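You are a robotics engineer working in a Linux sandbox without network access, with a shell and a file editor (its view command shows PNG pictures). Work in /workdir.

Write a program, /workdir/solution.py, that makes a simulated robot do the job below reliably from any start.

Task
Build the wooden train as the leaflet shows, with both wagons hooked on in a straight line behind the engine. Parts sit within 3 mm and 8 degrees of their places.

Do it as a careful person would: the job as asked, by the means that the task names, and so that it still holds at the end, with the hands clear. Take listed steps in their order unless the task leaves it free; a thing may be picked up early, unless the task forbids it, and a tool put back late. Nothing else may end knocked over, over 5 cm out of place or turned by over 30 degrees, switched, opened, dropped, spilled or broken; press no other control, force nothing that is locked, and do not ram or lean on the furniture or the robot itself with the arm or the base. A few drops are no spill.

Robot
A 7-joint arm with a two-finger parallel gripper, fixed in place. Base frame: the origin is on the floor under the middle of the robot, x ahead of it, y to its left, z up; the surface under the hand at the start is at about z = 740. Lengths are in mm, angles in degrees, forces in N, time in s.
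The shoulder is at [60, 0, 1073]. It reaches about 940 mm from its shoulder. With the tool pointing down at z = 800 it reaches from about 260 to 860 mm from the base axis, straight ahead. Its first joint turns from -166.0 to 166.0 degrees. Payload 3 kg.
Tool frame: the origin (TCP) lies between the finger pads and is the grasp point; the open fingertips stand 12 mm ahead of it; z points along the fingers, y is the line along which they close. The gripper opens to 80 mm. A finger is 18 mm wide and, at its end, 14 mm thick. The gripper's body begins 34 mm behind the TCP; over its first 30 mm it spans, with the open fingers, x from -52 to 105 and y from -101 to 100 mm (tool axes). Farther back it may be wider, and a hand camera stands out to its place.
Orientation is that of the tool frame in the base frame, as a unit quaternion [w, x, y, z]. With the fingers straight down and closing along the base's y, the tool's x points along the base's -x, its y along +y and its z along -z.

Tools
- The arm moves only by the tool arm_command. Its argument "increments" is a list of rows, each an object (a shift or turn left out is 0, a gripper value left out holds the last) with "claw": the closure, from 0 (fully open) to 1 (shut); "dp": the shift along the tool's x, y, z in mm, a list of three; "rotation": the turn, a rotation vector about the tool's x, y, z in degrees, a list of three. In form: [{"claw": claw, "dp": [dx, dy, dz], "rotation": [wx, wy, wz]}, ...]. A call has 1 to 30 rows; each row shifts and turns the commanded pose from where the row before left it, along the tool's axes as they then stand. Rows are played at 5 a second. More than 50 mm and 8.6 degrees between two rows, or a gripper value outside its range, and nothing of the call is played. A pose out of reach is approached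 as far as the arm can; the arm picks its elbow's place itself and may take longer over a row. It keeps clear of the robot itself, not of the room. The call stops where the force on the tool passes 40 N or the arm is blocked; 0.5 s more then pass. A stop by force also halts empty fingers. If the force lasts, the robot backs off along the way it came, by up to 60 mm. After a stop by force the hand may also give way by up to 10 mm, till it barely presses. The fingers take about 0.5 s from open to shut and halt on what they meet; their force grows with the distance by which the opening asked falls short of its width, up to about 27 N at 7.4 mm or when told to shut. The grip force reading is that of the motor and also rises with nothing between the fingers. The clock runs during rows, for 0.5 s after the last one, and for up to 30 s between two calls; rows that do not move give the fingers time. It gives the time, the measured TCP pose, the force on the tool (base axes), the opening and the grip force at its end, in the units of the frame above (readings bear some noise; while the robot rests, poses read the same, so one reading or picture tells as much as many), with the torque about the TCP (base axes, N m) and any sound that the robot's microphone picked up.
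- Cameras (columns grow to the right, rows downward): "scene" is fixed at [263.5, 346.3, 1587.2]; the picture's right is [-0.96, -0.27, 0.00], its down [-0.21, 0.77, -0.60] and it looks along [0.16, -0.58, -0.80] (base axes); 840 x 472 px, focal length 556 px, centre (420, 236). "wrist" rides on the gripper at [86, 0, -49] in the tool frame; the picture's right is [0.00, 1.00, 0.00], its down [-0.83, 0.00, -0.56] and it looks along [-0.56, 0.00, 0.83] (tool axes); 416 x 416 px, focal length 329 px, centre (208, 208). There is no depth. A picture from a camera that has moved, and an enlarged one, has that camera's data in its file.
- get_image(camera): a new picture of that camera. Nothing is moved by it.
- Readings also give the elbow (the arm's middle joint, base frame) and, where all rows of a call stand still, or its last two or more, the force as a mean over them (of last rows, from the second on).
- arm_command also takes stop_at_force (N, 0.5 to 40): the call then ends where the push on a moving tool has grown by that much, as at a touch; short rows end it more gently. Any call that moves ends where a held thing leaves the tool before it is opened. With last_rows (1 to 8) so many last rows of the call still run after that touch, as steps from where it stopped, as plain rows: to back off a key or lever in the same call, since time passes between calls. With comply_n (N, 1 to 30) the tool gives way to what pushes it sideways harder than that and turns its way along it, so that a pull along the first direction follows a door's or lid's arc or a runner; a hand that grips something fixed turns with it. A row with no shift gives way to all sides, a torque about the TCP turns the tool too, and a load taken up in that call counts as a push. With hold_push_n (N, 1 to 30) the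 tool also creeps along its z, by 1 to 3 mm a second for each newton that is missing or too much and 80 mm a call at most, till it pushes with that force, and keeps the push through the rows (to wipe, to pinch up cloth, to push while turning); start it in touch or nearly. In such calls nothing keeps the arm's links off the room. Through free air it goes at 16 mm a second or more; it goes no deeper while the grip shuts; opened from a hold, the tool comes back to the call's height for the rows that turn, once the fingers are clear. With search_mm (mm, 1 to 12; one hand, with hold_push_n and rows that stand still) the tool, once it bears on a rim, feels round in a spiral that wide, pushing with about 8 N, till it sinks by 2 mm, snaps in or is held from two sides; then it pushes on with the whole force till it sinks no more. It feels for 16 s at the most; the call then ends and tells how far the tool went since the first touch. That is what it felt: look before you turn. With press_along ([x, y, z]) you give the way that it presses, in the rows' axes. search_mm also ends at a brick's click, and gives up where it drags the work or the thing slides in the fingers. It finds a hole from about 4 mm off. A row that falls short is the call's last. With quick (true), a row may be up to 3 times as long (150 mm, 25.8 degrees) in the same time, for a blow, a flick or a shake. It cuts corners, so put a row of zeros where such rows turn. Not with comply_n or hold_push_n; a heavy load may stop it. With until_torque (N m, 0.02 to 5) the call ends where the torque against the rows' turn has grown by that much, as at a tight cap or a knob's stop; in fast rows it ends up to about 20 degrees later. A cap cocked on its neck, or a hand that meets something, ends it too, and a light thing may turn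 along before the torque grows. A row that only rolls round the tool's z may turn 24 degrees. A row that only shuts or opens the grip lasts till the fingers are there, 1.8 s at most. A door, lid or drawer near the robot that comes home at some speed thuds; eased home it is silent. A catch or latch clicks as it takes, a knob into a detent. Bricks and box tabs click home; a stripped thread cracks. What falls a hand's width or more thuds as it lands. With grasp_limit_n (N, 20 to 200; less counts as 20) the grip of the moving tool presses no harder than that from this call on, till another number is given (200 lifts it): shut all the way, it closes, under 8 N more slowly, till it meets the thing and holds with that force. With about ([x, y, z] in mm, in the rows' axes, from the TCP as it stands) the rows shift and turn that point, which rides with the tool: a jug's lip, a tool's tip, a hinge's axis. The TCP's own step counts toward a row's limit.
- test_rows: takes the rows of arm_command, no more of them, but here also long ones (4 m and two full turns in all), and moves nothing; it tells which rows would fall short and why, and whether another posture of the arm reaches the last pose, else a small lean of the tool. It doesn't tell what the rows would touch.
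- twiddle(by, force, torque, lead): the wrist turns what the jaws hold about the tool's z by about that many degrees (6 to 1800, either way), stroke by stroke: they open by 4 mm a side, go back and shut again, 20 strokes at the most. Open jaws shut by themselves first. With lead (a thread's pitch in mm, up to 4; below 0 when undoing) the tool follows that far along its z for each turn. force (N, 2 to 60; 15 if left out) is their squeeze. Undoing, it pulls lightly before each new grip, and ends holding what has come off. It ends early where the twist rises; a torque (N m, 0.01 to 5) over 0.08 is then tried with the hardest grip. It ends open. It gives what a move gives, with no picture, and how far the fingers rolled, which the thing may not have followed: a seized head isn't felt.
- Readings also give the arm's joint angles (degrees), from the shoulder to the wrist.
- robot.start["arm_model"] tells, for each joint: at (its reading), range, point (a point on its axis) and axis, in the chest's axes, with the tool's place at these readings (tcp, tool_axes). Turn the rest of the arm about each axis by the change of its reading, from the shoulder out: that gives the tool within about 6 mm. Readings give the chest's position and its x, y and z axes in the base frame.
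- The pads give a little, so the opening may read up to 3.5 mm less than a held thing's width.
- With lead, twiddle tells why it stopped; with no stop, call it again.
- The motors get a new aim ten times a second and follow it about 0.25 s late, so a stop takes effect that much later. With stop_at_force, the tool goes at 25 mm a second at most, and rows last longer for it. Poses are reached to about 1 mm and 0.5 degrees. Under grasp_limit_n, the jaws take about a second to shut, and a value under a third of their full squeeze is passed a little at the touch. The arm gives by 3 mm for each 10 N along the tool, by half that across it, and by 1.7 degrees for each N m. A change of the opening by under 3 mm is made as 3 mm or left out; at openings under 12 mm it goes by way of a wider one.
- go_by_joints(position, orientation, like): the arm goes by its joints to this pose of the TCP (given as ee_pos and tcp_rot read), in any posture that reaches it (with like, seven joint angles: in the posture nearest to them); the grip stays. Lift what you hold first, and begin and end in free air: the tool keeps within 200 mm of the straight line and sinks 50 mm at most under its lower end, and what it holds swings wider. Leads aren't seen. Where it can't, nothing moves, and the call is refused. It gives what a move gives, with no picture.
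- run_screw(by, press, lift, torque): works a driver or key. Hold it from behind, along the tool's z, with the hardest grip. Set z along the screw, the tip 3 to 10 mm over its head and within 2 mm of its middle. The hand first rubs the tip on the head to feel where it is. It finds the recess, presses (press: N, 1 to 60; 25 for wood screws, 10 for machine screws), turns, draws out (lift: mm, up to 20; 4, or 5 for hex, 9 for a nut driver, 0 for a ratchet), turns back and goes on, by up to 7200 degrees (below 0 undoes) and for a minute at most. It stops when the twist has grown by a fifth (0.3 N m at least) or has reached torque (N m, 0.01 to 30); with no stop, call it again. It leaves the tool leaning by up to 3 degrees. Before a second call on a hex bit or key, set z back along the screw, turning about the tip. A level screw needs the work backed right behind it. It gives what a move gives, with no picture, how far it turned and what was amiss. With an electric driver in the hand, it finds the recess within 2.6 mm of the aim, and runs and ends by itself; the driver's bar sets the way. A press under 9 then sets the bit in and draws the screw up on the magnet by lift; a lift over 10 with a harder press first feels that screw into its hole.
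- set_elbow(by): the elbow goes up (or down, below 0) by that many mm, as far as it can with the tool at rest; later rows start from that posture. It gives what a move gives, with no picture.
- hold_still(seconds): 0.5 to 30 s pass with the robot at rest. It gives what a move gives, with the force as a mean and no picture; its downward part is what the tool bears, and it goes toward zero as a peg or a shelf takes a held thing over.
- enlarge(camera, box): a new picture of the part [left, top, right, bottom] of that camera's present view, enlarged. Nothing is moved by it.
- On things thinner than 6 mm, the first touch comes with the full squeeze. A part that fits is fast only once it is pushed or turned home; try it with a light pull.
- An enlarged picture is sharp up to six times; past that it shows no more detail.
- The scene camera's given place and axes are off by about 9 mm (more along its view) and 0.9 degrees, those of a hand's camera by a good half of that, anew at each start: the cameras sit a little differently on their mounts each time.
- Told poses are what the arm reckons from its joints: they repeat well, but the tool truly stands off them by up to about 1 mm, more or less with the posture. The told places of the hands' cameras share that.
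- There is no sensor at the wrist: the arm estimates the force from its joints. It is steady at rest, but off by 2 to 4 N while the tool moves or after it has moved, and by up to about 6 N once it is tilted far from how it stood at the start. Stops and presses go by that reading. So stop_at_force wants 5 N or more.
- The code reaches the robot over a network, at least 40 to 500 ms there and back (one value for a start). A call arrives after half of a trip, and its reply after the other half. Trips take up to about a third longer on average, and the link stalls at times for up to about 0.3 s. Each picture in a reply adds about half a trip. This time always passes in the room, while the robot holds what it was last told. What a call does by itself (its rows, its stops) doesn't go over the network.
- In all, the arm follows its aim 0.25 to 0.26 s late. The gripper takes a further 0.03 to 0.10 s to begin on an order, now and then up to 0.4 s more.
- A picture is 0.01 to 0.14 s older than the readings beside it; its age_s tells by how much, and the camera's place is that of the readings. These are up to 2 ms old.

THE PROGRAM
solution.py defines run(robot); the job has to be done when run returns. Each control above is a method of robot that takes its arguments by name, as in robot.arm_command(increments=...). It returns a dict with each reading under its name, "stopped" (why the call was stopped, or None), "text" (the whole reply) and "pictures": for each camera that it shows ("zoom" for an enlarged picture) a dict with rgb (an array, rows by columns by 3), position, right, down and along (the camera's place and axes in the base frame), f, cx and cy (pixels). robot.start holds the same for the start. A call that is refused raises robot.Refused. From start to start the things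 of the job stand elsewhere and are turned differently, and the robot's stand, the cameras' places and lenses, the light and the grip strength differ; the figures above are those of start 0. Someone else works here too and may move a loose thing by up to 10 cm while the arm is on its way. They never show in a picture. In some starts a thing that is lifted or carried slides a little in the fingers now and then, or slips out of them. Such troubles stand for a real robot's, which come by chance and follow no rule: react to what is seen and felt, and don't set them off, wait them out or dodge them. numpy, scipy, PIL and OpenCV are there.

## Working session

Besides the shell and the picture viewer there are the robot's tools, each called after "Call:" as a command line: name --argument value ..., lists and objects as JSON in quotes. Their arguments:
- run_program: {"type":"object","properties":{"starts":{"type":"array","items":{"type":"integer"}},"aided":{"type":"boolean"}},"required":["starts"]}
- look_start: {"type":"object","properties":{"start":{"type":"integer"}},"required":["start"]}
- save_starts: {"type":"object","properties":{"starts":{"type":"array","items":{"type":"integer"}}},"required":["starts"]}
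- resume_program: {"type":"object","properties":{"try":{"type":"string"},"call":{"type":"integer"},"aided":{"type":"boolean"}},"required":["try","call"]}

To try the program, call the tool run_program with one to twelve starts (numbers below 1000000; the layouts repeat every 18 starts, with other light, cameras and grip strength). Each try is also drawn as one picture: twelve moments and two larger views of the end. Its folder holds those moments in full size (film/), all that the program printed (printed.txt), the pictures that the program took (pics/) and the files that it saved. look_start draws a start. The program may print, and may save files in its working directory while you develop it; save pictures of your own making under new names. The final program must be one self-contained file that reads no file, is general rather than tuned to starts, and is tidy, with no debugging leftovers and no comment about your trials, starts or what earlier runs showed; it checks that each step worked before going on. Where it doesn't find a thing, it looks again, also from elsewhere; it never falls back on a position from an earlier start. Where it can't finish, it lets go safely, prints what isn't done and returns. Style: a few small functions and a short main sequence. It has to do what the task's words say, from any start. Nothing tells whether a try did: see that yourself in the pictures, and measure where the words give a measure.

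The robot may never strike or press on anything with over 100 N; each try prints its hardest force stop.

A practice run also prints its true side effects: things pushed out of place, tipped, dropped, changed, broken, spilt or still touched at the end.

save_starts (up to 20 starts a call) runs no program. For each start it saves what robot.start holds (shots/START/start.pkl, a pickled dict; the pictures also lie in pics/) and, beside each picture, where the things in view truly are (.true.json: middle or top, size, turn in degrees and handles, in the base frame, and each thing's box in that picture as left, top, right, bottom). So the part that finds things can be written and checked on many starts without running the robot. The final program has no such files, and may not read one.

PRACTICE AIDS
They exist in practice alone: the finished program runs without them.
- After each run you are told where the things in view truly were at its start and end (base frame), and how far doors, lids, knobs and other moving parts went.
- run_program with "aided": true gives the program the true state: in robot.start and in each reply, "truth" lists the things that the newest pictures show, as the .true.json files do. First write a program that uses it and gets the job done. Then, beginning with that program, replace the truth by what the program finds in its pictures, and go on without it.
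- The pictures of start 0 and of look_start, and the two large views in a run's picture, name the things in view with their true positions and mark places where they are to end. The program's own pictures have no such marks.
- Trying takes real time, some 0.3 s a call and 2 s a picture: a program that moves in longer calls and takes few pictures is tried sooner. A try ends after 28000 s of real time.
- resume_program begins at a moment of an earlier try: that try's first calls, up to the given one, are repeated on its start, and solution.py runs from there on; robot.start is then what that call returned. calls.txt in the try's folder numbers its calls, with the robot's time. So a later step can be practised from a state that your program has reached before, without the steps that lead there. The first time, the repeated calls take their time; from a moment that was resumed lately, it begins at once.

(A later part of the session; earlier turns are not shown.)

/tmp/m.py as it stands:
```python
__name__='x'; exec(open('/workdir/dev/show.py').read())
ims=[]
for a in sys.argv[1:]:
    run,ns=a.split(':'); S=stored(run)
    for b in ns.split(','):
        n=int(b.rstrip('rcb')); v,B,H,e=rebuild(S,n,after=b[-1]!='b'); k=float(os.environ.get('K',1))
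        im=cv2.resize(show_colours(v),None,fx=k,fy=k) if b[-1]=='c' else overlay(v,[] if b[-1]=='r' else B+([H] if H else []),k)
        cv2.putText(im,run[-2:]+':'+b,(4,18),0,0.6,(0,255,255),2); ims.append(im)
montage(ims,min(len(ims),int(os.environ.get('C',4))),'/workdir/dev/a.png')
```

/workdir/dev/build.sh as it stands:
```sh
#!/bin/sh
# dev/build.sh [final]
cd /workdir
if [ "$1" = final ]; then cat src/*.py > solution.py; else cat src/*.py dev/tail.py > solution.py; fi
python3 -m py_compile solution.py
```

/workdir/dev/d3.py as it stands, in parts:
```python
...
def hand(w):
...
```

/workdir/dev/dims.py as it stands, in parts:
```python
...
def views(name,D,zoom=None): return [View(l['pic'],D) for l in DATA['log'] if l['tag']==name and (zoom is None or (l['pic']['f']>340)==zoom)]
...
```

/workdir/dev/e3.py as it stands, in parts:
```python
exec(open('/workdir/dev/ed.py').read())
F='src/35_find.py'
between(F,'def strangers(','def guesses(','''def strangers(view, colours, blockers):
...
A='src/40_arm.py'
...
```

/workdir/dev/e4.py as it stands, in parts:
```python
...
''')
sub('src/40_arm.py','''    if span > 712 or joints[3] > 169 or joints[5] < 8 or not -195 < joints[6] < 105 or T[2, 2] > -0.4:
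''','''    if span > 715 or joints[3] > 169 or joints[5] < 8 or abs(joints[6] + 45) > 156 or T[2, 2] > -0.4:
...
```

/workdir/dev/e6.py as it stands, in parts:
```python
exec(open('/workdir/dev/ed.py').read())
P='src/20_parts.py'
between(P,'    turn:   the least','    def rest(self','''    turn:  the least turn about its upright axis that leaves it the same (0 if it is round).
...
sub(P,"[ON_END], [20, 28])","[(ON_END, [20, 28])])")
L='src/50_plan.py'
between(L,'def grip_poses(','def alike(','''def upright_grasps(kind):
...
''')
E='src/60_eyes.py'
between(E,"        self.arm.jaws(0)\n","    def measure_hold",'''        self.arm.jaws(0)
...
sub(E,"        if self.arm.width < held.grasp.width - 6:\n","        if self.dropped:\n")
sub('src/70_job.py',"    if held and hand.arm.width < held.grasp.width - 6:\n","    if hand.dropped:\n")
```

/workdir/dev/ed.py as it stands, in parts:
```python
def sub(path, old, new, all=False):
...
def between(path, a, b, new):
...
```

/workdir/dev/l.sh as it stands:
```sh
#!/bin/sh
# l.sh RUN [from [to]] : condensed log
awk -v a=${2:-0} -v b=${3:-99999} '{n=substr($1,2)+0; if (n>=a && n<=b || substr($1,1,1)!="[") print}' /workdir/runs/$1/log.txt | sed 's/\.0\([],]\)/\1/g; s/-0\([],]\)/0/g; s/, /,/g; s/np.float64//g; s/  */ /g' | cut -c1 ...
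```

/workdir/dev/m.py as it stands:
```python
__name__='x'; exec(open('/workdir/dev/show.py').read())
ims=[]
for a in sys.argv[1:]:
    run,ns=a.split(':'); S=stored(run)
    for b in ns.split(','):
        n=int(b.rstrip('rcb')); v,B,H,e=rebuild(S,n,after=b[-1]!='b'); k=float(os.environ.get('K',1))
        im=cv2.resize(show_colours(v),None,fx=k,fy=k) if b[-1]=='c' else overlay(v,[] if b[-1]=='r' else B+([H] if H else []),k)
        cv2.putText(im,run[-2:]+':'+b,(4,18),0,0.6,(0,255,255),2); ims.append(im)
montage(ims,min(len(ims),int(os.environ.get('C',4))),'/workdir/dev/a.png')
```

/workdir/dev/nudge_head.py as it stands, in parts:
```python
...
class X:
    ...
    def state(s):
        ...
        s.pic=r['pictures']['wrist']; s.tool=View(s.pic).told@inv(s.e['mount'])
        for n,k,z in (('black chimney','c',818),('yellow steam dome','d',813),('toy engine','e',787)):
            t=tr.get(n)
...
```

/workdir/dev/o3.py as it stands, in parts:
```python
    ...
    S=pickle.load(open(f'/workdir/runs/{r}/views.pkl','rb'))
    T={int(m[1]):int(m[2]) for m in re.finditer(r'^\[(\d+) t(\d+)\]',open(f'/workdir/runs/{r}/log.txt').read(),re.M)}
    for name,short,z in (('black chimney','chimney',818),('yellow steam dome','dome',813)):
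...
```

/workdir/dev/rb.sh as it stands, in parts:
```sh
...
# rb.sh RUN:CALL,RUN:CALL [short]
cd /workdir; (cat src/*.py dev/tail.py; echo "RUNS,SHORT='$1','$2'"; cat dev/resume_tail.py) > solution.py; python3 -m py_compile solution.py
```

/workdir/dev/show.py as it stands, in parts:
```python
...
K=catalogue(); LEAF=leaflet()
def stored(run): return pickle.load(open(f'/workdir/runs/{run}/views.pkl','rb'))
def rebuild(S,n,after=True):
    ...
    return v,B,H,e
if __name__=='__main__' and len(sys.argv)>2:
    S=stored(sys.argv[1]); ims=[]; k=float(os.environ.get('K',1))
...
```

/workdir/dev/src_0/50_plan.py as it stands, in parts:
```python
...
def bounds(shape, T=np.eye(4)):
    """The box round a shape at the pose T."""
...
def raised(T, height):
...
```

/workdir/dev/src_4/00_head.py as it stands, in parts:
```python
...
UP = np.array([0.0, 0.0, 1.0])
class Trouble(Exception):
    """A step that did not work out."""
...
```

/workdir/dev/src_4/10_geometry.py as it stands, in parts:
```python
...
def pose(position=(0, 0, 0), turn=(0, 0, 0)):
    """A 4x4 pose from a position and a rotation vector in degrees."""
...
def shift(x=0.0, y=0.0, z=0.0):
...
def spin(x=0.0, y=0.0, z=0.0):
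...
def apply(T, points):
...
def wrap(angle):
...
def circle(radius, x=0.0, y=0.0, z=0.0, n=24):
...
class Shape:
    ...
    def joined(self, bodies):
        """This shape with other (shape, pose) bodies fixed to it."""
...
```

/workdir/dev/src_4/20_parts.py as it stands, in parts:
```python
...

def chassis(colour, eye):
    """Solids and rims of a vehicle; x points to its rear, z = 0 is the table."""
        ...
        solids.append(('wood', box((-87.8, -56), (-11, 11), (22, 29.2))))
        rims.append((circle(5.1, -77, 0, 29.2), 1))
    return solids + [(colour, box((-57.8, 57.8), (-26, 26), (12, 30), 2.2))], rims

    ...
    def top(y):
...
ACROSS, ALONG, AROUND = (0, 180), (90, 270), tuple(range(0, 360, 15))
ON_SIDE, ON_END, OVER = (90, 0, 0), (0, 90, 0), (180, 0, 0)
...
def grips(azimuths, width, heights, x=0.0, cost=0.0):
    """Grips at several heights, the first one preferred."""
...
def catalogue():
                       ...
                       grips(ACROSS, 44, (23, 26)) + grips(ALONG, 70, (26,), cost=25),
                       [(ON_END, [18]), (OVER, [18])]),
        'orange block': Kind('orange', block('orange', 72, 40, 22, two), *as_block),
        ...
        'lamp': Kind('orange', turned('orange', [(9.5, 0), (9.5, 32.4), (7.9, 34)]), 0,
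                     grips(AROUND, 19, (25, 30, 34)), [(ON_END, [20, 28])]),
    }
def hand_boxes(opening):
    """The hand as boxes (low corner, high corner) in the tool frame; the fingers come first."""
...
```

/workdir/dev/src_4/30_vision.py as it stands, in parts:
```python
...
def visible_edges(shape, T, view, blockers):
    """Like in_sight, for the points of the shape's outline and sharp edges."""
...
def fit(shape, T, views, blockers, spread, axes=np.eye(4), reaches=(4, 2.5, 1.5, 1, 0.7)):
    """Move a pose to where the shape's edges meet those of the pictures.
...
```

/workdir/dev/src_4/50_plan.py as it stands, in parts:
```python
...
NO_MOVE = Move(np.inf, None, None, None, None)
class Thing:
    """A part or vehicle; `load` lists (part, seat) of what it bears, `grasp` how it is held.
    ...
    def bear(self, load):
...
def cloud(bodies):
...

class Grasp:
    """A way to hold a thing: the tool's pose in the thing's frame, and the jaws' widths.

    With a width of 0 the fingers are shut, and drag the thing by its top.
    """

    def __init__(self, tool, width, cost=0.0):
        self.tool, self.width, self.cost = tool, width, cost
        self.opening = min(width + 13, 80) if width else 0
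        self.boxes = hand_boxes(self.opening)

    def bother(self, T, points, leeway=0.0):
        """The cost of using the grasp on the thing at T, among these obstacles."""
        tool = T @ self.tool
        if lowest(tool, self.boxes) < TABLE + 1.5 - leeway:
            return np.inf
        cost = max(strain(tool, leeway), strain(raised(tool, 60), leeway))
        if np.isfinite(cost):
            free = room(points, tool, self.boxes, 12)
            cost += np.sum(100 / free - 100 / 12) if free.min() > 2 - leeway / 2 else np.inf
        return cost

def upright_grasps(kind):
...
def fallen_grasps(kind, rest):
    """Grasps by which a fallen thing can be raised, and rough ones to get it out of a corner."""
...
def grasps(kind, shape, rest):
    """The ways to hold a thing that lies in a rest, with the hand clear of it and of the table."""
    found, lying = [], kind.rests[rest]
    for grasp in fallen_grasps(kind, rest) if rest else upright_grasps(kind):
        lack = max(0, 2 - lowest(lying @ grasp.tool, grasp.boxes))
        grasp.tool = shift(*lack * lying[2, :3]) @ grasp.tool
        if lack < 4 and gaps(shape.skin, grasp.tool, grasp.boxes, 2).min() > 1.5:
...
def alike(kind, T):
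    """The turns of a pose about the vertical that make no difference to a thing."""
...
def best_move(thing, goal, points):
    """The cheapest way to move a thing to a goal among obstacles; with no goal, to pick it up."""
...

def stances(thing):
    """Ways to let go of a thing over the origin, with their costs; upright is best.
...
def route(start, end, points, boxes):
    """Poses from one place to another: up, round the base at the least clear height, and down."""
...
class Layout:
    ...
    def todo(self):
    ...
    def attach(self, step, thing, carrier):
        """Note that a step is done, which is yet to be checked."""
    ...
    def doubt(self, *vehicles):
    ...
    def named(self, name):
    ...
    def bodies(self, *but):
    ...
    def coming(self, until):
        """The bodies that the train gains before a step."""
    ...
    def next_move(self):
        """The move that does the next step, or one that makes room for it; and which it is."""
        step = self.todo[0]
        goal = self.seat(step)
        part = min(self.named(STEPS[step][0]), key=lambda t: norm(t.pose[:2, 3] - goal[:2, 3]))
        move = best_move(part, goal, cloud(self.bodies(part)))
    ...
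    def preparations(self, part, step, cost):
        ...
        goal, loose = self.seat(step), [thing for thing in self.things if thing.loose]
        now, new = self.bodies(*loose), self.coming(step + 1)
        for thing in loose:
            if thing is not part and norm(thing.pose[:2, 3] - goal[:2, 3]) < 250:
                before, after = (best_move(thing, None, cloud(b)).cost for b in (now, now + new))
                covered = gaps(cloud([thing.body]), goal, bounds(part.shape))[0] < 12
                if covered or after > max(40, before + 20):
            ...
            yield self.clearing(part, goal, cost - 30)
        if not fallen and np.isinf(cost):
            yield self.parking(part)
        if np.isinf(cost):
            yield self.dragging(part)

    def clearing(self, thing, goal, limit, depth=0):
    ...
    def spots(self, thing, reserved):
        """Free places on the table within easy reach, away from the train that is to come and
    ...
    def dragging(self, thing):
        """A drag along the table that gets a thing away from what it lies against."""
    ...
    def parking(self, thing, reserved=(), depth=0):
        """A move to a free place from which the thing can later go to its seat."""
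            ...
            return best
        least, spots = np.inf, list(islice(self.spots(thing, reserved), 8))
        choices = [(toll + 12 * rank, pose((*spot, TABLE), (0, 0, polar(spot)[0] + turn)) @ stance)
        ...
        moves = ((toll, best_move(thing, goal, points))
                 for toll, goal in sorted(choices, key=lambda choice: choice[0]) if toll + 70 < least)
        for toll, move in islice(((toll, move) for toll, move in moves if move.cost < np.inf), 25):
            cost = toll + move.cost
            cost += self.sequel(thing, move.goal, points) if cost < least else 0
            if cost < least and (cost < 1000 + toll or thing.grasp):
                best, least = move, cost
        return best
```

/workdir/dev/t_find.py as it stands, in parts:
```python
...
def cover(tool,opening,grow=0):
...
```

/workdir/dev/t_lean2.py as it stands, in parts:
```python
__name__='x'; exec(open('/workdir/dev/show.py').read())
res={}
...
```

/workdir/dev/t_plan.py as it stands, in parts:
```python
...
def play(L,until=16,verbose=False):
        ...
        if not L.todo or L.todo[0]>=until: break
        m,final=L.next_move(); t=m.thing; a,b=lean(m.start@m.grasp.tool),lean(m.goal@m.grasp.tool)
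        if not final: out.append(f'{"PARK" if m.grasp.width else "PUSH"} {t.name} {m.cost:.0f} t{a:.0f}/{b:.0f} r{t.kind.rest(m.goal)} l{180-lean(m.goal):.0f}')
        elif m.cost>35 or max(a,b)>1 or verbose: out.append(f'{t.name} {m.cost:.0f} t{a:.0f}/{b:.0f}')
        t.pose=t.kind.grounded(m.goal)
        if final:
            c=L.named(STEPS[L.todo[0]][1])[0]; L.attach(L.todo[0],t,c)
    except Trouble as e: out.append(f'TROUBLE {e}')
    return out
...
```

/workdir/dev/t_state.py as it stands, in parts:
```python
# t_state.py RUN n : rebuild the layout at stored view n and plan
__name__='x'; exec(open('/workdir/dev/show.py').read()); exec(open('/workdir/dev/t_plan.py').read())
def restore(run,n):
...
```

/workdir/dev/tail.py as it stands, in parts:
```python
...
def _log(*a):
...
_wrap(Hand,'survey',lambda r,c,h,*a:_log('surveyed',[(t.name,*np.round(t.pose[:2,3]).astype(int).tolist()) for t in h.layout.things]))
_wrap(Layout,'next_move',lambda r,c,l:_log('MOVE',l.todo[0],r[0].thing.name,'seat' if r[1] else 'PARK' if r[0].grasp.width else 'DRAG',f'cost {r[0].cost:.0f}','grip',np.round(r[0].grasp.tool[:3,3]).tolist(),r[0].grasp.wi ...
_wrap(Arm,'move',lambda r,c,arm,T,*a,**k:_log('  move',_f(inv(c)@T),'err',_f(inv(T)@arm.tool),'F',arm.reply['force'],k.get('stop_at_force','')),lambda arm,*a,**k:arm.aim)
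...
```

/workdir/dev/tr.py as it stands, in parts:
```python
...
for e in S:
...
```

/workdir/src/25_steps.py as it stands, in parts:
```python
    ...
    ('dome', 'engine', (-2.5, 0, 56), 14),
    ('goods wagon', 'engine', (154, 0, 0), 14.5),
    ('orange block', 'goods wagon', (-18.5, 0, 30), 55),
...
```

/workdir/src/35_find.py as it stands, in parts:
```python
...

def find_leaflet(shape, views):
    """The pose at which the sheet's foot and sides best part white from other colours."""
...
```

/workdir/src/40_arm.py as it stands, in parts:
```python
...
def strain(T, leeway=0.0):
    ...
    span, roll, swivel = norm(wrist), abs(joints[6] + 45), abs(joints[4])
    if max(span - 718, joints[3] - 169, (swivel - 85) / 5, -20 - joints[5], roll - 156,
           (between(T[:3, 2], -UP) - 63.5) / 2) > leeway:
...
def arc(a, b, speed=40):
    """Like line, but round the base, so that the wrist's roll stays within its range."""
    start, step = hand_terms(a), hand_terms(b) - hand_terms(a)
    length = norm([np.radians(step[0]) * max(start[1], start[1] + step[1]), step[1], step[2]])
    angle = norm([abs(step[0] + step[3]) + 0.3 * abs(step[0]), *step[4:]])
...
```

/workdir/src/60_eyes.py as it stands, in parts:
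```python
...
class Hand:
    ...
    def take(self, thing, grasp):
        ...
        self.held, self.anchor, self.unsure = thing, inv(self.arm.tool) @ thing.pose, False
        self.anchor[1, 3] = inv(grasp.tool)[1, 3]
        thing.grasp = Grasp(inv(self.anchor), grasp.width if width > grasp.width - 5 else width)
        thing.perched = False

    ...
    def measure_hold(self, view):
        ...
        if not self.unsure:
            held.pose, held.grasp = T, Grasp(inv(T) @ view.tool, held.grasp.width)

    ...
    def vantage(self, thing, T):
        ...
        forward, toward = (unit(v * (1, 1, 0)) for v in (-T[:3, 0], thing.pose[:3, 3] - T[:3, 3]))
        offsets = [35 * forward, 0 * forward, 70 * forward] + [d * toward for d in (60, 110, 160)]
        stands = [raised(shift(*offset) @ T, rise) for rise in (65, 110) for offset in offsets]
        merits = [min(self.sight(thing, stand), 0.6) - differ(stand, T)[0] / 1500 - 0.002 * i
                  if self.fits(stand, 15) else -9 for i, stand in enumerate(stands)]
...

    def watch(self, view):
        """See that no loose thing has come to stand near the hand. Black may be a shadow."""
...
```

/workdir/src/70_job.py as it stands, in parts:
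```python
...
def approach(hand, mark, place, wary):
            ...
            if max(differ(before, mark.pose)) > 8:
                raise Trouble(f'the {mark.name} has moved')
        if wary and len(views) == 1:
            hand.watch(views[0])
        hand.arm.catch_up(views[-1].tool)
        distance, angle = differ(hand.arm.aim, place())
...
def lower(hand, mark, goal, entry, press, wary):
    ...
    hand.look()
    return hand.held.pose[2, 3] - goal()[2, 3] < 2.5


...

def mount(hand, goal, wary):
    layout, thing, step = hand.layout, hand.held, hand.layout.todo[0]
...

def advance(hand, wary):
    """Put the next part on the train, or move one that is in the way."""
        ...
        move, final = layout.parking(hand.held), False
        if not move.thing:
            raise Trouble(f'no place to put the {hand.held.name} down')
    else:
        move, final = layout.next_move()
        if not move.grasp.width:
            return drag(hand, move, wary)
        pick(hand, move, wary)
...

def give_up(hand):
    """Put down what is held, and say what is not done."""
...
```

View /workdir/dev/a.png

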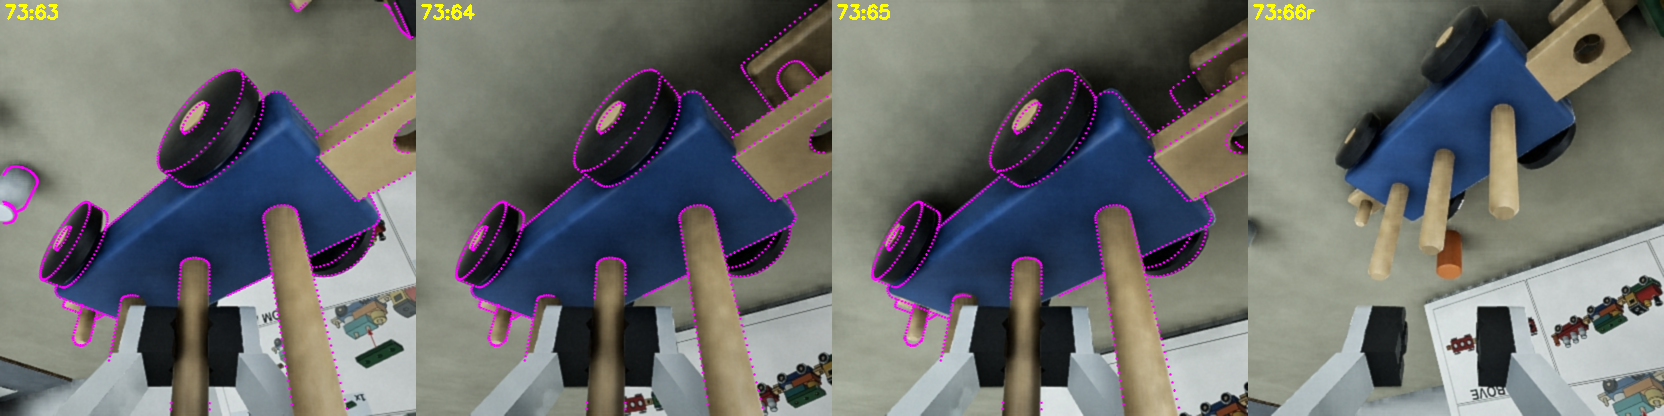

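```bash
cd /workdir && cat > dev/err.py <<'E'
exec(open('/workdir/dev/show.py').read().split("if __name__")[0])
for r in sys.argv[1:]:
    S=stored(r); log=open(f'runs/{r}/log.txt').read()
    for step,car,tn in ((5,'engine','toy engine'),(11,'goods wagon','goods wagon')):
        es=[e for e in S if e['done']==step and e['held']==STEPS[step][0]]
        if not es: continue
        out=[]
        for e in es[1:4]:
            v,B,H,_=rebuild(S,e['n']); T=next(T for n,T,_ in e['things'] if n==car); t=next((t for t in e['truth'] if t['name']==tn),None)
            sh=K[car].shape.joined([(K[p].shape,s) for n,_,l in e['things'] if n==car for p,s in l]); v.cover.append(H)
            ch,share=visible_edges(sh,T,v,[])
            out.append(f"v{e['n']} n{len(ch)} sh{share:.2f} "+(str(apply(inv(T),t['centre'])[:2].round(1)-(14.45 if step==5 else -0.55,0)) if t else ''))
        print(r,step,' | '.join(out),re.findall(r'lowered \w+ '+STEPS[step][0]+r' (\[.*\])',log)[0].replace(' ',''))
E
sed -i '1i import re' dev/err.py; timeout 550 python3 dev/err.py 067_start72 067_start73 067_start74 067_start75 067_start76 067_start80 067_start81 067_start82 | sed 's/  */ /g'; dev/l.sh 067_start73 132 147 | grep "locate\|inspected\|lowered" | cut -c1-140
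```

```text
067_start72 5 v160 n672 sh0.64 [-0.15 1.5 ] | v161 n82 sh0.08 [-0.35 0.9 ] | v162 n50 sh0.05 [-0.35 0.9 ] [-0.8,-0.5,0.6,-0.0,-0.0,0.1]
067_start72 11 v218 n0 sh0.00 [0.55 1.1 ] | v219 n0 sh0.00 [0.55 1.1 ] | v220 n0 sh0.00 [0.55 1.1 ] [-0.2,-0.8,0.7,-0.0,0.1,-0.0]
067_start73 5 v63 n46 sh0.04 [-0.95 0.2 ] | v64 n57 sh0.05 [-0.95 0.2 ] | v65 n24 sh0.02 [1.15 0.9 ] [-0.5,0.5,2.5,-0.1,1.8,-0.1]
067_start73 11 v196 n146 sh0.18 [-0.15 -0.2 ] | v197 n0 sh0.00 [-0.15 -0.2 ] | v198 n0 sh0.00 [-0.15 -0.2 ] [0.6,-0.2,1.0,0.1,-0.0,-0.1]
067_start74 5 v77 n645 sh0.60 [-0.35 0.3 ] | v78 n70 sh0.07 [-0.15 -0.3 ] | v79 n35 sh0.03 [-0.15 -0.3 ] [-0.9,-0.1,0.1,0.1,0.1,0.2]
067_start74 11 v133 n0 sh0.00 [ 0.05 -0.9 ] | v134 n0 sh0.00 [ 0.05 -0.9 ] | v135 n0 sh0.00 [ 0.05 -0.9 ] [-0.2,-0.2,-0.2,0.1,0.2,-0.1]
067_start75 5 v92 n685 sh0.67 [-0.95 -0.5 ] | v93 n252 sh0.24 [-0.85 -0.3 ] | v94 n169 sh0.18 [ 0.15 -0. ] [-0.0,0.9,0.0,0.4,-0.2,0.2]
067_start75 11 v141 n0 sh0.00 [ 0.85 -1. ] | v142 n0 sh0.00 [ 0.85 -1. ] | v143 n0 sh0.00 [ 0.85 -1. ] [0.5,0.6,0.2,0.1,0.1,-0.1]
067_start76 5 v87 n670 sh0.64 [ 0.25 -1.5 ] | v88 n79 sh0.07 [ 0.65 -1.7 ] | v89 n43 sh0.04 [ 1.65 -1.8 ] [0.9,0.6,0.6,0.3,-0.1,0.0]
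067_start80 5 v229 n662 sh0.63 [-0.05 -0.3 ] | v230 n68 sh0.06 [ 0.65 -0.9 ] | v231 n23 sh0.02 [ 0.65 -0.9 ] [-0.6,1.4,0.7,0.2,0.2,-0.1]
067_start80 11 v276 n88 sh0.12 [ 0.35 -0.1 ] | v277 n0 sh0.00 [ 0.35 -0.1 ] | v278 n0 sh0.00 [ 0.35 -0.1 ] [-0.5,-0.8,0.5,0.2,1.5,-0.2]
067_start81 5 v100 n625 sh0.60 [-0.35 0.3 ] | v101 n137 sh0.13 [0.05 0. ] | v102 n71 sh0.07 [0.05 0. ] [-0.3,0.2,0.6,-0.0,-0.1,-0.0]
067_start81 11 v142 n131 sh0.17 [-0.55 -0.2 ] | v143 n0 sh0.00 [-0.55 -0.2 ] | v144 n0 sh0.00 [-0.55 -0.2 ] [-0.4,-0.0,1.0,-0.0,0.1,-0.1]
067_start82 5 v77 n721 sh0.64 [0.65 0.1 ] | v78 n136 sh0.13 [0.85 0.1 ] | v79 n82 sh0.08 [0.85 0.1 ] [-0.5,-0.5,-0.3,0.1,0.2,0.2]
067_start82 11 v141 n42 sh0.06 [ 0.15 -0.5 ] | v142 n0 sh0.00 [ 0.15 -0.5 ] | v143 n0 sh0.00 [ 0.15 -0.5 ] [0.1,-0.2,-0.1,-0.0,0.1,-0.2]
[132 t222] locate engine v[53,54] [-0.1,0.1,0.4,0,0.1,-0.1] sup/ov [(0.81,0.94),(0.34,0.77)] sh 0.96
[134 t226] lowered True dome [-1.5,0.4,0.7,-0.1,0 -0.1]
[138 t231] locate engine v[56] [0.2,-0.1,-0.3,0 -0.1,0.2] sup/ov [(0.72,0.89),(0.45,0.77)] sh 0.97
[145 t246] locate engine v[57,58,59] [0.1,0.6,0.3,0.3,0.2,0.3] sup/ov [(0.66,0.83),(0.39,0.79)] sh 1.00
[145 t246] inspected 59 boiler 0.90,cab 0.82,roof 0.87,chimne 0.68,dome 0.85
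```

```bash
cd /workdir && python3 dev/tr.py 067_start80 40 450 boiler | awk '{k=$0; sub(/^[0-9]+ [0-9]+ /,"",k); if (k!=p && $3=="None") print; p=k}' | head -30; K=1 python3 dev/m.py 067_start80:50,64,85b,125b
```

```text
19 40 None block [398,8,760] t0 y-143
21 51 None block [397,8,760] t0 y-145
29 75 None block [397,8,760] t0 y-146
38 100 None block [368,68,760] t156 y-161
50 128 None block [415,-20,760] t156 y88
57 148 None block [381,-316,775] t90 y68
64 167 None block [325,-346,761] t108 y8
84 214 None block [355,-304,761] t108 y-45
123 314 None block [416,-11,775] t90 y-77
139 357 None block [336,10,775] t90 y-79
170 434 None block [413,-18,760] t0 y-3
```

View /workdir/dev/a.png

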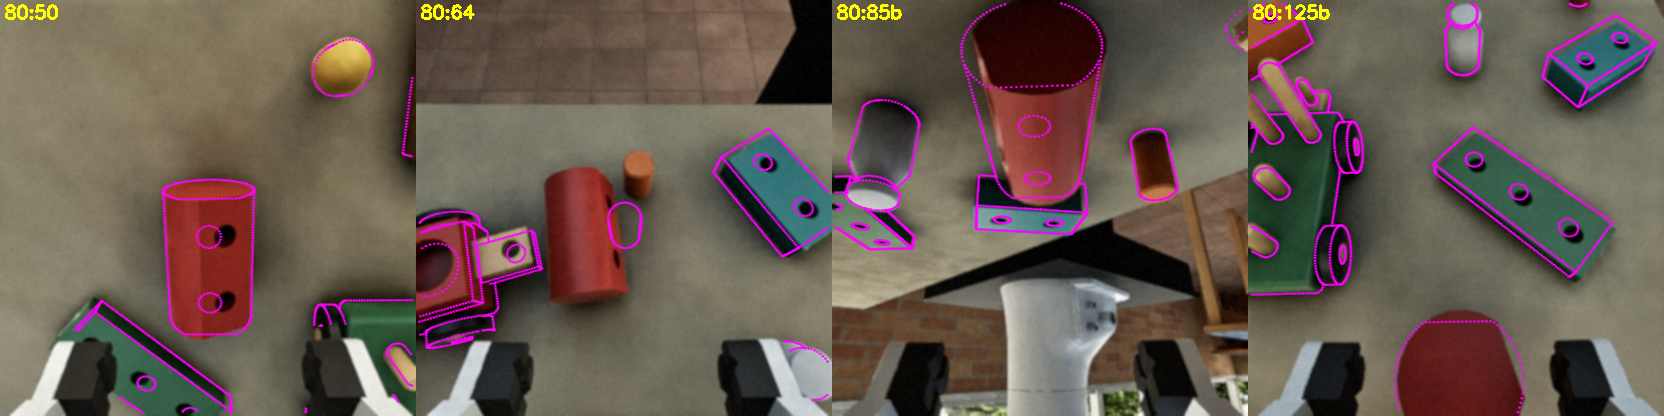

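```bash
cd /workdir && for f in runs/059_start*/log.txt runs/067_*/log.txt; do grep -A5 -E "lowered True (goods|milk) wagon" $f | grep -E "locate .* wagon" | sed 's/.*locate //; s/np.float64//g; s/, /,/g' | cut -c1-100; done
```

```text
goods wagon v[81] [-0.3,-0.5,1.7,-0.0,-0.0,-0.2] sup/ov [(0.88,0.88)] sh 0.97
milk wagon v[130] [0.5,-0.9,0.5,0.2,0.1,-0.1] sup/ov [(0.83,0.93),(0.44,0.89)] sh 0.96
goods wagon v[89] [0.3,0.3,0.0,-0.0,-0.1,-0.1] sup/ov [(0.82,0.9),(0.58,0.89)] sh 1.00
milk wagon v[146] [-0.1,-0.2,0.9,0.0,-0.1,-0.1] sup/ov [(0.8,0.93),(0.45,0.9)] sh 0.95
goods wagon v[180] [-0.1,0.3,-0.0,0.1,0.1,-0.2] sup/ov [(0.88,0.89)] sh 0.92
milk wagon v[229] [-1.7,0.1,1.1,0.1,-0.1,-0.1] sup/ov [(0.82,0.92),(0.8,0.92)] sh 0.89
goods wagon v[163] [-0.6,0.3,0.6,0.1,0.0,-0.0] sup/ov [(0.82,0.84),(0.7,0.84)] sh 0.95
milk wagon v[221] [-0.0,-1.0,0.7,-0.2,0.0,-0.1] sup/ov [(0.78,0.92),(0.38,0.89)] sh 0.93
milk wagon v[199] [0.6,-0.5,1.4,-0.1,-0.1,-0.0] sup/ov [(0.84,0.93),(0.5,0.89)] sh 0.97
goods wagon v[80] [-0.9,0.8,0.1,0.0,0.1,0.2] sup/ov [(0.85,0.88)] sh 0.96
milk wagon v[136] [-0.0,-0.1,0.1,0.3,0.1,-0.1] sup/ov [(0.75,0.94),(0.39,0.89)] sh 0.95
goods wagon v[95] [0.0,1.0,0.4,-0.1,0.1,0.1] sup/ov [(0.87,0.87)] sh 0.96
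milk wagon v[144] [0.1,0.6,0.3,0.2,0.2,-0.1] sup/ov [(0.78,0.94),(0.5,0.89)] sh 0.96
goods wagon v[90] [1.1,0.8,1.0,0.2,0.0,0.0] sup/ov [(0.75,0.87),(0.65,0.87)] sh 0.99
goods wagon v[232] [-0.9,1.2,1.2,0.0,0.1,0.0] sup/ov [(0.75,0.89),(0.7,0.89)] sh 1.00
milk wagon v[280] [-1.8,-0.7,-0.3,-0.1,0.0,-1.5] sup/ov [(0.6,0.93),(0.51,0.93)] sh 0.99
goods wagon v[103] [-0.6,0.7,0.5,0.2,0.1,0.1] sup/ov [(0.71,0.82),(0.61,0.83)] sh 0.91
milk wagon v[145] [-0.4,0.4,1.3,-0.2,-0.1,-0.1] sup/ov [(0.68,0.9),(0.38,0.89)] sh 0.98
goods wagon v[80] [-1.0,0.7,-0.1,0.0,0.1,0.2] sup/ov [(0.77,0.91),(0.74,0.91)] sh 0.95
milk wagon v[144] [0.5,-0.1,0.7,0.1,-0.1,-0.2] sup/ov [(0.75,0.92),(0.42,0.87)] sh 0.96
```

```bash
cd /workdir && python3 - <<'E'
exec(open('/workdir/dev/ed.py').read())
# grasps
between('src/50_plan.py','class Grasp:','    def bother(','''class Grasp:
    """A way to hold a thing: the tool's pose in the thing's frame, and the jaws' widths.

    The jaws open by `play` more than the width. A hand that stands `aside` slides the thing to
    its middle as it shuts. With a width of 0 the fingers stay shut, and drag the thing by its top.
    """

    def __init__(self, tool, width, cost=0.0, play=13, aside=0.0):
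        self.tool, self.width, self.cost = tool @ shift(y=aside), width, cost
        self.play, self.aside = play, aside
        self.opening = min(width + play + 2 * abs(aside), 80) if width else 0
        self.boxes = hand_boxes(self.opening)

    def variants(self, slides):
        """This grasp, and its awkward forms for tight places."""
        yield self
        yield Grasp(self.tool, self.width, self.cost + 55, play=7)
        for side in (-1, 1) if slides and 30 < self.width < 56 else ():
            yield Grasp(self.tool, self.width, self.cost + 90, 10, side * (35 - self.width / 2))

''')
sub('src/50_plan.py','''    found, lying = [], kind.rests[rest]
    for grasp in fallen_grasps(kind, rest) if rest else upright_grasps(kind):
''','''    found, lying = [], kind.rests[rest]
    plain = fallen_grasps(kind, rest) if rest else upright_grasps(kind)
    for grasp in chain(*[grasp.variants(rest == 0 and kind.turn < 360) for grasp in plain]):
''')
sub('src/60_eyes.py','''        self.anchor[1, 3] = inv(grasp.tool)[1, 3]
        thing.grasp = Grasp(inv(self.anchor), grasp.width if width > grasp.width - 5 else width)
        thing.perched = False''','''        self.anchor[1, 3] = inv(grasp.tool)[1, 3] + grasp.aside
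        width = grasp.width if width > grasp.width - 5 else width
        thing.grasp, thing.perched = Grasp(inv(self.anchor), width, play=grasp.play), False''')
sub('src/60_eyes.py','''            held.pose, held.grasp = T, Grasp(inv(T) @ view.tool, held.grasp.width)''','''            held.pose, held.grasp.tool = T, inv(T) @ view.tool''')
sub('src/20_parts.py',"grips(AROUND, 19, (25, 30, 34))","grips(AROUND, 19, (25, 30, 34, 38))")
sub('src/20_parts.py',"[(ON_END, [18]), (OVER, [18])]),","[(ON_END, [18])] + [((roll, 0, 0), [18]) for roll in (59, 92, 124, 156, 180)]),")
# roll branch
sub('src/40_arm.py','''    start, step = hand_terms(a), hand_terms(b) - hand_terms(a)
''','''    start, end = hand_terms(a), hand_terms(b)
    for terms, last_joint in ((start, posture(a)[0][6]), (end, posture(b)[0][6])):
        terms[3] = wrap(terms[3] + last_joint) - last_joint
    step = end - start
''')
sub('src/40_arm.py','roll - 156,','roll - 158,')
# planner
sub('src/50_plan.py','''        step = self.todo[0]
        goal = self.seat(step)
        part = min(''','''        step = self.todo[0]
        goal = self.seat(step)
        part = min(''')
sub('src/50_plan.py','''        if not move.thing:
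            raise Trouble(f'no way to move the {part.name}')
        return move, True
''','''        return move._replace(thing=part), True
''')
sub('src/50_plan.py','''        now, new = self.bodies(*loose), self.coming(step + 1)
        for thing in loose:
''','''        now, new = self.bodies(*loose), self.coming(step + 1)
        if not self.placed:
            yield self.shunting(*self.named('engine'), now)
        for thing in loose:
''')
sub('src/50_plan.py','''        if not fallen and np.isinf(cost):
            yield self.parking(part)
        if np.isinf(cost):
            yield self.dragging(part)
''','''        if np.isinf(cost) and best_move(Thing(part.name, part.kind, goal), None, cloud(now)).thing:
            yield NO_MOVE if fallen else self.parking(part)
            yield self.dragging(part)

    def shunting(self, engine, fixed):
        """A small turn of the engine that gives the train to come a wider berth, if it needs one."""
        train = apply(inv(engine.pose), cloud(self.coming(len(STEPS))))
        walls, rest = (cKDTree(cloud(bodies)) for bodies in (self.fixtures, fixed))

        def cost(turn):
            points = apply(engine.pose @ spin(z=turn), train[train[:, 0] > 100])
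            berth = min(walls.query(points)[0].min(), rest.query(points)[0].min() + 30)
            return abs(turn) + 2 * max(0, 35 - berth)

        turn = min(range(-12, 13, 4), key=cost)
        return best_move(engine, engine.pose @ spin(z=turn), cloud(self.bodies(engine))) if turn else NO_MOVE
''')
sub('src/70_job.py','''        if not move.grasp.width:
            return drag''','''        if not move.grasp:
            hand.locate(move.thing, hand.close_up(move.thing, move.thing.pose[:3, 3]))
            raise Trouble(f'no way to move the {move.thing.name}')
        if not move.grasp.width:
            return drag''')
# hooking
sub('src/35_find.py','''def find_leaflet(''','''def hooked(wagon, seat, views, blockers):
    """Does a wagon stand level in its seat, rather than with its eye on top of the pin?"""
    propped = wagon.pose @ pose((37, 0, 17), (0, 7, 0)) @ shift(-37, 0, -17)
    level, tilted = (fit(wagon.shape, T, views, blockers, (2, 2, 0.5, 0.1, 0.5, 1))[1]
                     for T in (wagon.pose, propped))
    return level > tilted and norm(apply(wagon.pose, EYE) - apply(seat, EYE)) < 5


def find_leaflet(''')
sub('src/20_parts.py','''def chassis(colour, eye):''','''EYE = (-77, 0, 29.2)  # where a wagon is hooked on


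def chassis(colour, eye):''')
sub('src/20_parts.py','circle(5.1, -77, 0, 29.2)','circle(5.1, *EYE)')
sub('src/70_job.py','''    return hand.held.pose[2, 3] - goal()[2, 3] < 2.5
''','''    foot = EYE if hand.held.kind.turn == 360 else (0, 0, 0)
    return apply(hand.held.pose, foot)[2] - apply(goal(), foot)[2] < 2.5
''')
between('src/70_job.py','def mount(hand, goal, wary):','def advance(','''def insert(hand, carrier, goal, wary):
    """Bring the held thing into its seat on a vehicle, and let go."""
    thing, (_, _, place, entry) = hand.held, STEPS[hand.layout.todo[0]]
    seat = inv(carrier.pose) @ goal
    press = 0.5 if thing.kind.turn < 360 and abs(place[0]) > 50 else 4
    for attempt in range(3):
        hand.travel(hand.vantage(carrier, raised(carrier.pose @ seat, entry + 6) @ inv(hand.hold)))
        hand.layout.doubt(carrier)
        if lower(hand, carrier, lambda: carrier.pose @ seat, entry, press, wary and not attempt):
            return release(hand, entry + 55)
        gap = thing.pose[2, 3] - goal[2, 3]
        hand.check(hand.arm.move(raised(hand.arm.aim, entry + 25 - gap), 3, rest=1))
    raise Trouble(f'the {thing.name} does not go into its seat')


def mount(hand, goal, wary):
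    layout, thing, step = hand.layout, hand.held, hand.layout.todo[0]
    carrier, = layout.named(STEPS[step][1])
    insert(hand, carrier, goal, wary)
    view = hand.look()
    if thing.kind.turn == 360:
        hand.locate(thing, [view])
        if not hooked(thing, layout.seat(step), [view], layout.bodies(thing)):
            raise Trouble(f'the {thing.name} is not hooked on')
        return layout.attach(step, thing, carrier)
    layout.attach(step, thing, carrier)
    hand.locate(carrier, [view])
    if not any(thing.kind.rocks) and hand.in_order(carrier, view):
        layout.unchecked.remove(carrier)


''')
sub('src/70_job.py','''                raise Trouble(f'the {mark.name} has moved')
''','''                raise Trouble(f'the {mark.name} has moved')
        elif mark:
            hand.glimpse(mark, views[-1])
''')
sub('src/60_eyes.py','''    def watch(self, view):''','''    def glimpse(self, thing, view):
        """Refine the pose of a thing of which only a corner shows."""
        T, support, _ = fit(*thing.body, [view], self.layout.bodies(thing), flat(1, 0.3),
                            reaches=(3, 2, 1.5, 1))
        if support > 0.7:
            thing.pose = T

    def watch(self, view):''')
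sub('src/60_eyes.py','''        offsets = [35 * forward, 0 * forward, 70 * forward] + [d * toward for d in (60, 110, 160)]
''','''        offsets = [35 * forward, 0 * forward, 70 * forward] + [d * toward for d in (60, 110, 160)]
        offsets += [130 * toward + aside * np.cross(UP, toward) for aside in (-80, 80)]
''')
E
grep -n "def attach" -A9 src/50_plan.py
```

```text
237:    def attach(self, step, thing, carrier):
238-        """Note that a step is done, which is yet to be checked."""
239-        seat = shift(*STEPS[step][2])
240-        self.placed[step], thing.loose, thing.pose = thing, False, carrier.pose @ seat
241-        if thing.kind.turn < 360:
242-            carrier.bear(carrier.load + [(thing, seat)])
243-            self.things.remove(thing)
244-        self.doubt(carrier)
245-
246-    def doubt(self, *vehicles):
```

```bash
cd /workdir && python3 - <<'E'
exec(open('/workdir/dev/ed.py').read())
sub('src/50_plan.py','''        seat = shift(*STEPS[step][2])
        self.placed[step], thing.loose, thing.pose = thing, False, carrier.pose @ seat
        if thing.kind.turn < 360:
            carrier.bear(carrier.load + [(thing, seat)])
''','''        self.placed[step], thing.loose = thing, False
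        if thing.kind.turn < 360:
            carrier.bear(carrier.load + [(thing, shift(*STEPS[step][2]))])
''')
between('src/70_job.py','def give_up(hand):',None,'''def give_up(hand, reason):
    """Put down what is held, and say what is not done."""
    for _ in range(3):
        with suppress(Trouble):
            hand.rise(110)
            if hand.held:
                recover(hand) if hand.dropped else advance(hand, False)
    left = ', '.join(STEPS[step][0] for step in hand.layout.todo) or 'the last check'
    print(f'Not done: {left} ({reason})')


def run(robot):
    hand, troubles, troubled, wary = Hand(robot), [], False, True
    for _ in range(150):
        layout = hand.layout
        try:
            if layout.area is None:
                hand.survey(45 + 15 * min(len(troubles), 2))
            elif troubled or any(thing.kind.grips for thing in layout.missing):
                recover(hand)
            elif layout.unchecked and not hand.held:
                hand.inspect(layout.unchecked[0])
            elif layout.todo:
                step = layout.todo[0]
                advance(hand, wary)
                wary = wary or step in layout.placed
            elif not straighten(hand):
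                return hand.rise(150)
            troubled = False
        except Trouble as trouble:
            troubles.append(trouble)
            troubled, wary = True, False
            if len(troubles) > 30:
                break
    give_up(hand, troubles[-1] if troubled else 'too many moves')
''')
sub('dev/tail.py',"_wrap(Layout,'next_move',lambda r,c,l:_log(","_wrap(None,'hooked',lambda r,c,*a:_log('  hooked',r,[round(float(f[1]),2) for f in _fits[-2:]]))\n_wrap(Hand,'glimpse',lambda r,c,h,t,v:_log('  glimpse',t.name,v.n,_f(inv(c)@t.pose),round(float(_fits[-1][1]),2),round(_fits[-1][2],2)),lambda h,t,v:t.pose)\n_wrap(Layout,'next_move',lambda r,c,l:r[0].grasp and _log(")
sub('dev/tail.py',"r[0].grasp.width,'from'","round(r[0].grasp.width),f'p{r[0].grasp.play} a{r[0].grasp.aside:.0f}','from'")
sub('dev/t_plan.py',"m,final=L.next_move(); t=m.thing;","m,final=L.next_move(); t=m.thing\n        if not m.grasp: raise Trouble('no way '+t.name)\n        pts=cloud(L.bodies(t)); A,B=raised(m.start@m.grasp.tool,45),raised(m.goal@m.grasp.tool,60); bx=np.vstack([m.grasp.boxes,bounds(t.shape,inv(m.grasp.tool))])\n        for k,(p,q,b) in enumerate(((hand_pose(polar(A[:3,3])[0],500,950),raised(A,40),m.grasp.boxes),(A,B,bx))):\n            try: route(p,q,pts,b)\n            except NoWay: out.append(f'NOROUTE{k} {t.name}')\n       ")
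E
sed -i 's/^        a,b=lean/        a,b=lean/' dev/t_plan.py; cat > dev/t_x.py <<'E'
exec(open('/workdir/dev/t_state.py').read())
for run,n in (('067_start76',-1),('067_start75',170)):
    t0=time.time(); L=restore(run,n); print(run,play(L,verbose=True),f'{time.time()-t0:.0f}s')
    L=restore(run,n); m,_=L.next_move(); print(m.grasp.aside,m.grasp.play,hand_terms(m.start@m.grasp.tool).round(),posture(m.start@m.grasp.tool)[0].round())
E
timeout 250 python3 dev/t_x.py; timeout 300 python3 dev/t_plan.py 0 1 2 3 4 5 6 7 9 10 11 12
```

```text
067_start76 ['white ring 131 t45/45', 'yellow ring 6 t0/0', 'teal block 6 t0/0', 'plank 35 t12/12', 'milk wagon 1 t0/0', 'churn 10 t0/0'] 8s
0.0 7 [-39. 883. 796.  23.  41.  17.] [-38.  77.   0.  47.  53.  20. -68.]
067_start75 ['lamp 47 t0/0'] 4s
0.0 13 [  8. 464. 778.  -4.   0.  -0.] [  8.  22.   0. 142.  -0.  15.   4.]
0 16 roof 27 t12/12 | dome 41 t0/0 | PARK teal block 11 t0/0 r0 l0 | goods wagon 34 t12/12 | orange block 136 t0/0 | plank 47 t12/12 | PARK lamp 0 t0/0 r0 l0 19s
1 16 goods wagon 23 t12/12 | plank 36 t0/0 | PARK churn 0 t0/0 r0 l0 | lamp 31 t12/12 18s
2 16 boiler 34 t12/12 | PARK churn 0 t0/0 r0 l0 | goods wagon 25 t12/12 | orange block 73 t0/0 | PARK churn 0 t0/0 r0 l0 17s
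3 16 PARK engine 0 t0/0 r0 l0 | cab 27 t12/12 | PARK white ring 0 t0/0 r0 l0 | PARK teal block 0 t0/0 r0 l0 | orange block 118 t0/0 14s
4 16 dome 35 t0/0 | PARK orange block 3 t0/0 r0 l0 | PARK teal block 7 t0/0 r0 l0 | PARK churn 0 t0/0 r0 l0 | white ring 97 t45/45 | plank 36 t12/12 18s
5 6 cab 43 t24/24 | dome 36 t0/0 | PARK white ring 0 t0/0 r0 l0 | PARK churn 0 t0/0 r0 l0 | TROUBLE no way orange block 18s
6 16 boiler 63 t24/24 | dome 36 t0/0 | PARK yellow ring 0 t0/0 r0 l0 | PARK churn 0 t0/0 r0 l0 | orange block 125 t0/0 22s
7 16 PARK engine 0 t0/0 r0 l0 | PARK chimney 5 t0/0 r0 l0 | dome 40 t0/0 | PARK white ring 1 t0/0 r0 l0 | goods wagon 62 t24/24 | PARK lamp 0 t0/0 r0 l0 21s
9 16 goods wagon 13 t12/12 | lamp 35 t24/24 14s
10 16 dome 35 t0/0 | PARK orange block 6 t0/0 r0 l0 | PARK churn 0 t0/0 r0 l0 | goods wagon 25 t12/12 | teal block 167 t45/45 | plank 57 t35/35 17s
11 6 roof 41 t12/12 | chimney 31 t24/24 | dome 37 t0/0 | PARK white ring 0 t0/0 r0 l0 | PARK churn 0 t0/0 r0 l0 | goods wagon 28 t12/12 | TROUBLE no way orange block 15s
12 16 PARK cab 46 t24/24 r0 l0 | chimney 14 t12/12 | goods wagon 12 t12/12 17s
```

```bash
cd /workdir && python3 - <<'E'
exec(open('/workdir/dev/ed.py').read())
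between('src/50_plan.py','''        yield self
        yield Grasp(self.tool''','    def bother(','''        sides = (-1, 1) if slides and 30 < self.width < 56 else ()
        return [self, Grasp(self.tool, self.width, self.cost + 55, play=7)] + [
            Grasp(self.tool, self.width, self.cost + 90, 10, side * (35 - self.width / 2))
            for side in sides]

''')
between('src/50_plan.py','''        if np.isinf(cost) and best_move(Thing(''','    def shunting(','''        if cost > 80 and seatable(part, goal, cloud(now)):
            parking = NO_MOVE if fallen else self.parking(part)
            yield parking if parking.cost < cost - 20 else NO_MOVE
            yield self.dragging(part) if np.isinf(cost) else NO_MOVE

''')
sub('src/50_plan.py','''def stances(thing):''','''def seatable(thing, goal, points):
    """Is there any grasp by which a thing can be put at a goal?"""
    ways = product(grasps(thing.kind, thing.shape, 0), alike(thing.kind, goal))
    return any(np.isfinite(grasp.bother(T, points)) for grasp, T in ways)


def stances(thing):''')
sub('src/50_plan.py','''        least, spots = np.inf, list(islice(self.spots(thing, reserved), 8))''','''        spots = list(islice(self.spots(thing, reserved), 8))''')
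sub('src/50_plan.py','''if toll + 70 < least)''','''if toll + 70 < best.cost)''')
sub('src/50_plan.py','''if cost < least else 0
            if cost < least and (cost < 1000 + toll or thing.grasp):
                best, least = move, cost''','''if cost < best.cost else 0
            if cost < best.cost and (cost < 1000 + toll or thing.grasp):
                best = move._replace(cost=cost)''')
E
timeout 250 python3 dev/t_x.py; (timeout 300 python3 dev/t_plan.py 0 1 2 3 4 5 & timeout 300 python3 dev/t_plan.py 6 7 9 10 11 12; wait) | sort -n
```

```text
067_start76 ['white ring 217 t45/45', 'yellow ring 6 t0/0', 'teal block 6 t0/0', 'plank 35 t12/12', 'milk wagon 1 t0/0', 'churn 10 t0/0'] 26s
-18.0 10 [-38. 873. 772. 217.  36.  27.] [-40.  81.   0.  41.  55.  33.  99.]
067_start75 ['lamp 47 t0/0'] 4s
0.0 13 [  8. 464. 778.  -4.   0.  -0.] [  8.  22.   0. 142.  -0.  15.   4.]
0 16 roof 27 t12/12 | dome 41 t0/0 | PARK teal block 16 t0/0 r0 l0 | goods wagon 34 t12/12 | PARK orange block 59 t0/0 r0 l0 | plank 47 t12/12 | PARK lamp 6 t0/0 r0 l0 20s
1 16 goods wagon 23 t12/12 | plank 36 t0/0 | PARK churn 10 t0/0 r0 l0 | lamp 31 t12/12 20s
2 16 boiler 34 t12/12 | PARK churn 10 t0/0 r0 l0 | goods wagon 25 t12/12 | orange block 73 t0/0 | PARK churn 10 t0/0 r0 l0 19s
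3 16 PARK engine 0 t0/0 r0 l0 | cab 27 t12/12 | PARK white ring 25 t0/0 r0 l0 | PARK teal block 5 t0/0 r0 l0 | PARK orange block 56 t0/0 r0 l0 17s
4 16 dome 35 t0/0 | PARK orange block 33 t0/0 r0 l0 | PARK teal block 14 t0/0 r0 l0 | PARK churn 10 t0/0 r0 l0 | white ring 97 t45/45 | plank 36 t12/12 33s
5 16 cab 43 t24/24 | dome 36 t0/0 | PARK white ring 25 t0/0 r0 l0 | PARK churn 10 t0/0 r0 l0 | PARK orange block 56 t24/24 r0 l0 | teal block 21 t12/12 | plank 34 t12/12 | churn 53 t45/45 27s
6 16 boiler 63 t24/24 | dome 36 t0/0 | PARK yellow ring 4 t0/0 r0 l0 | PARK churn 10 t0/0 r0 l0 | PARK orange block 58 t0/0 r0 l0 21s
7 16 PARK engine 0 t0/0 r0 l0 | PARK chimney 6 t0/0 r0 l0 | dome 40 t0/0 | PARK white ring 26 t0/0 r0 l0 | goods wagon 62 t24/24 | PARK lamp 6 t0/0 r0 l0 18s
9 16 goods wagon 13 t12/12 | lamp 35 t24/24 13s
10 16 dome 35 t0/0 | PARK orange block 36 t0/0 r0 l0 | PARK churn 10 t0/0 r0 l0 | goods wagon 25 t12/12 | PARK teal block 35 t0/0 r0 l0 | plank 57 t35/35 18s
11 16 roof 41 t12/12 | chimney 31 t24/24 | dome 37 t0/0 | PARK white ring 25 t0/0 r0 l0 | PARK churn 10 t0/0 r0 l0 | goods wagon 28 t12/12 | PARK orange block 59 t0/0 r0 l0 | plank 41 t12/12 22s
12 16 PARK cab 49 t24/24 r0 l0 | chimney 14 t12/12 | goods wagon 12 t12/12 16s
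```

```bash
cd /workdir && dev/build.sh
```

```text
(no output)
```

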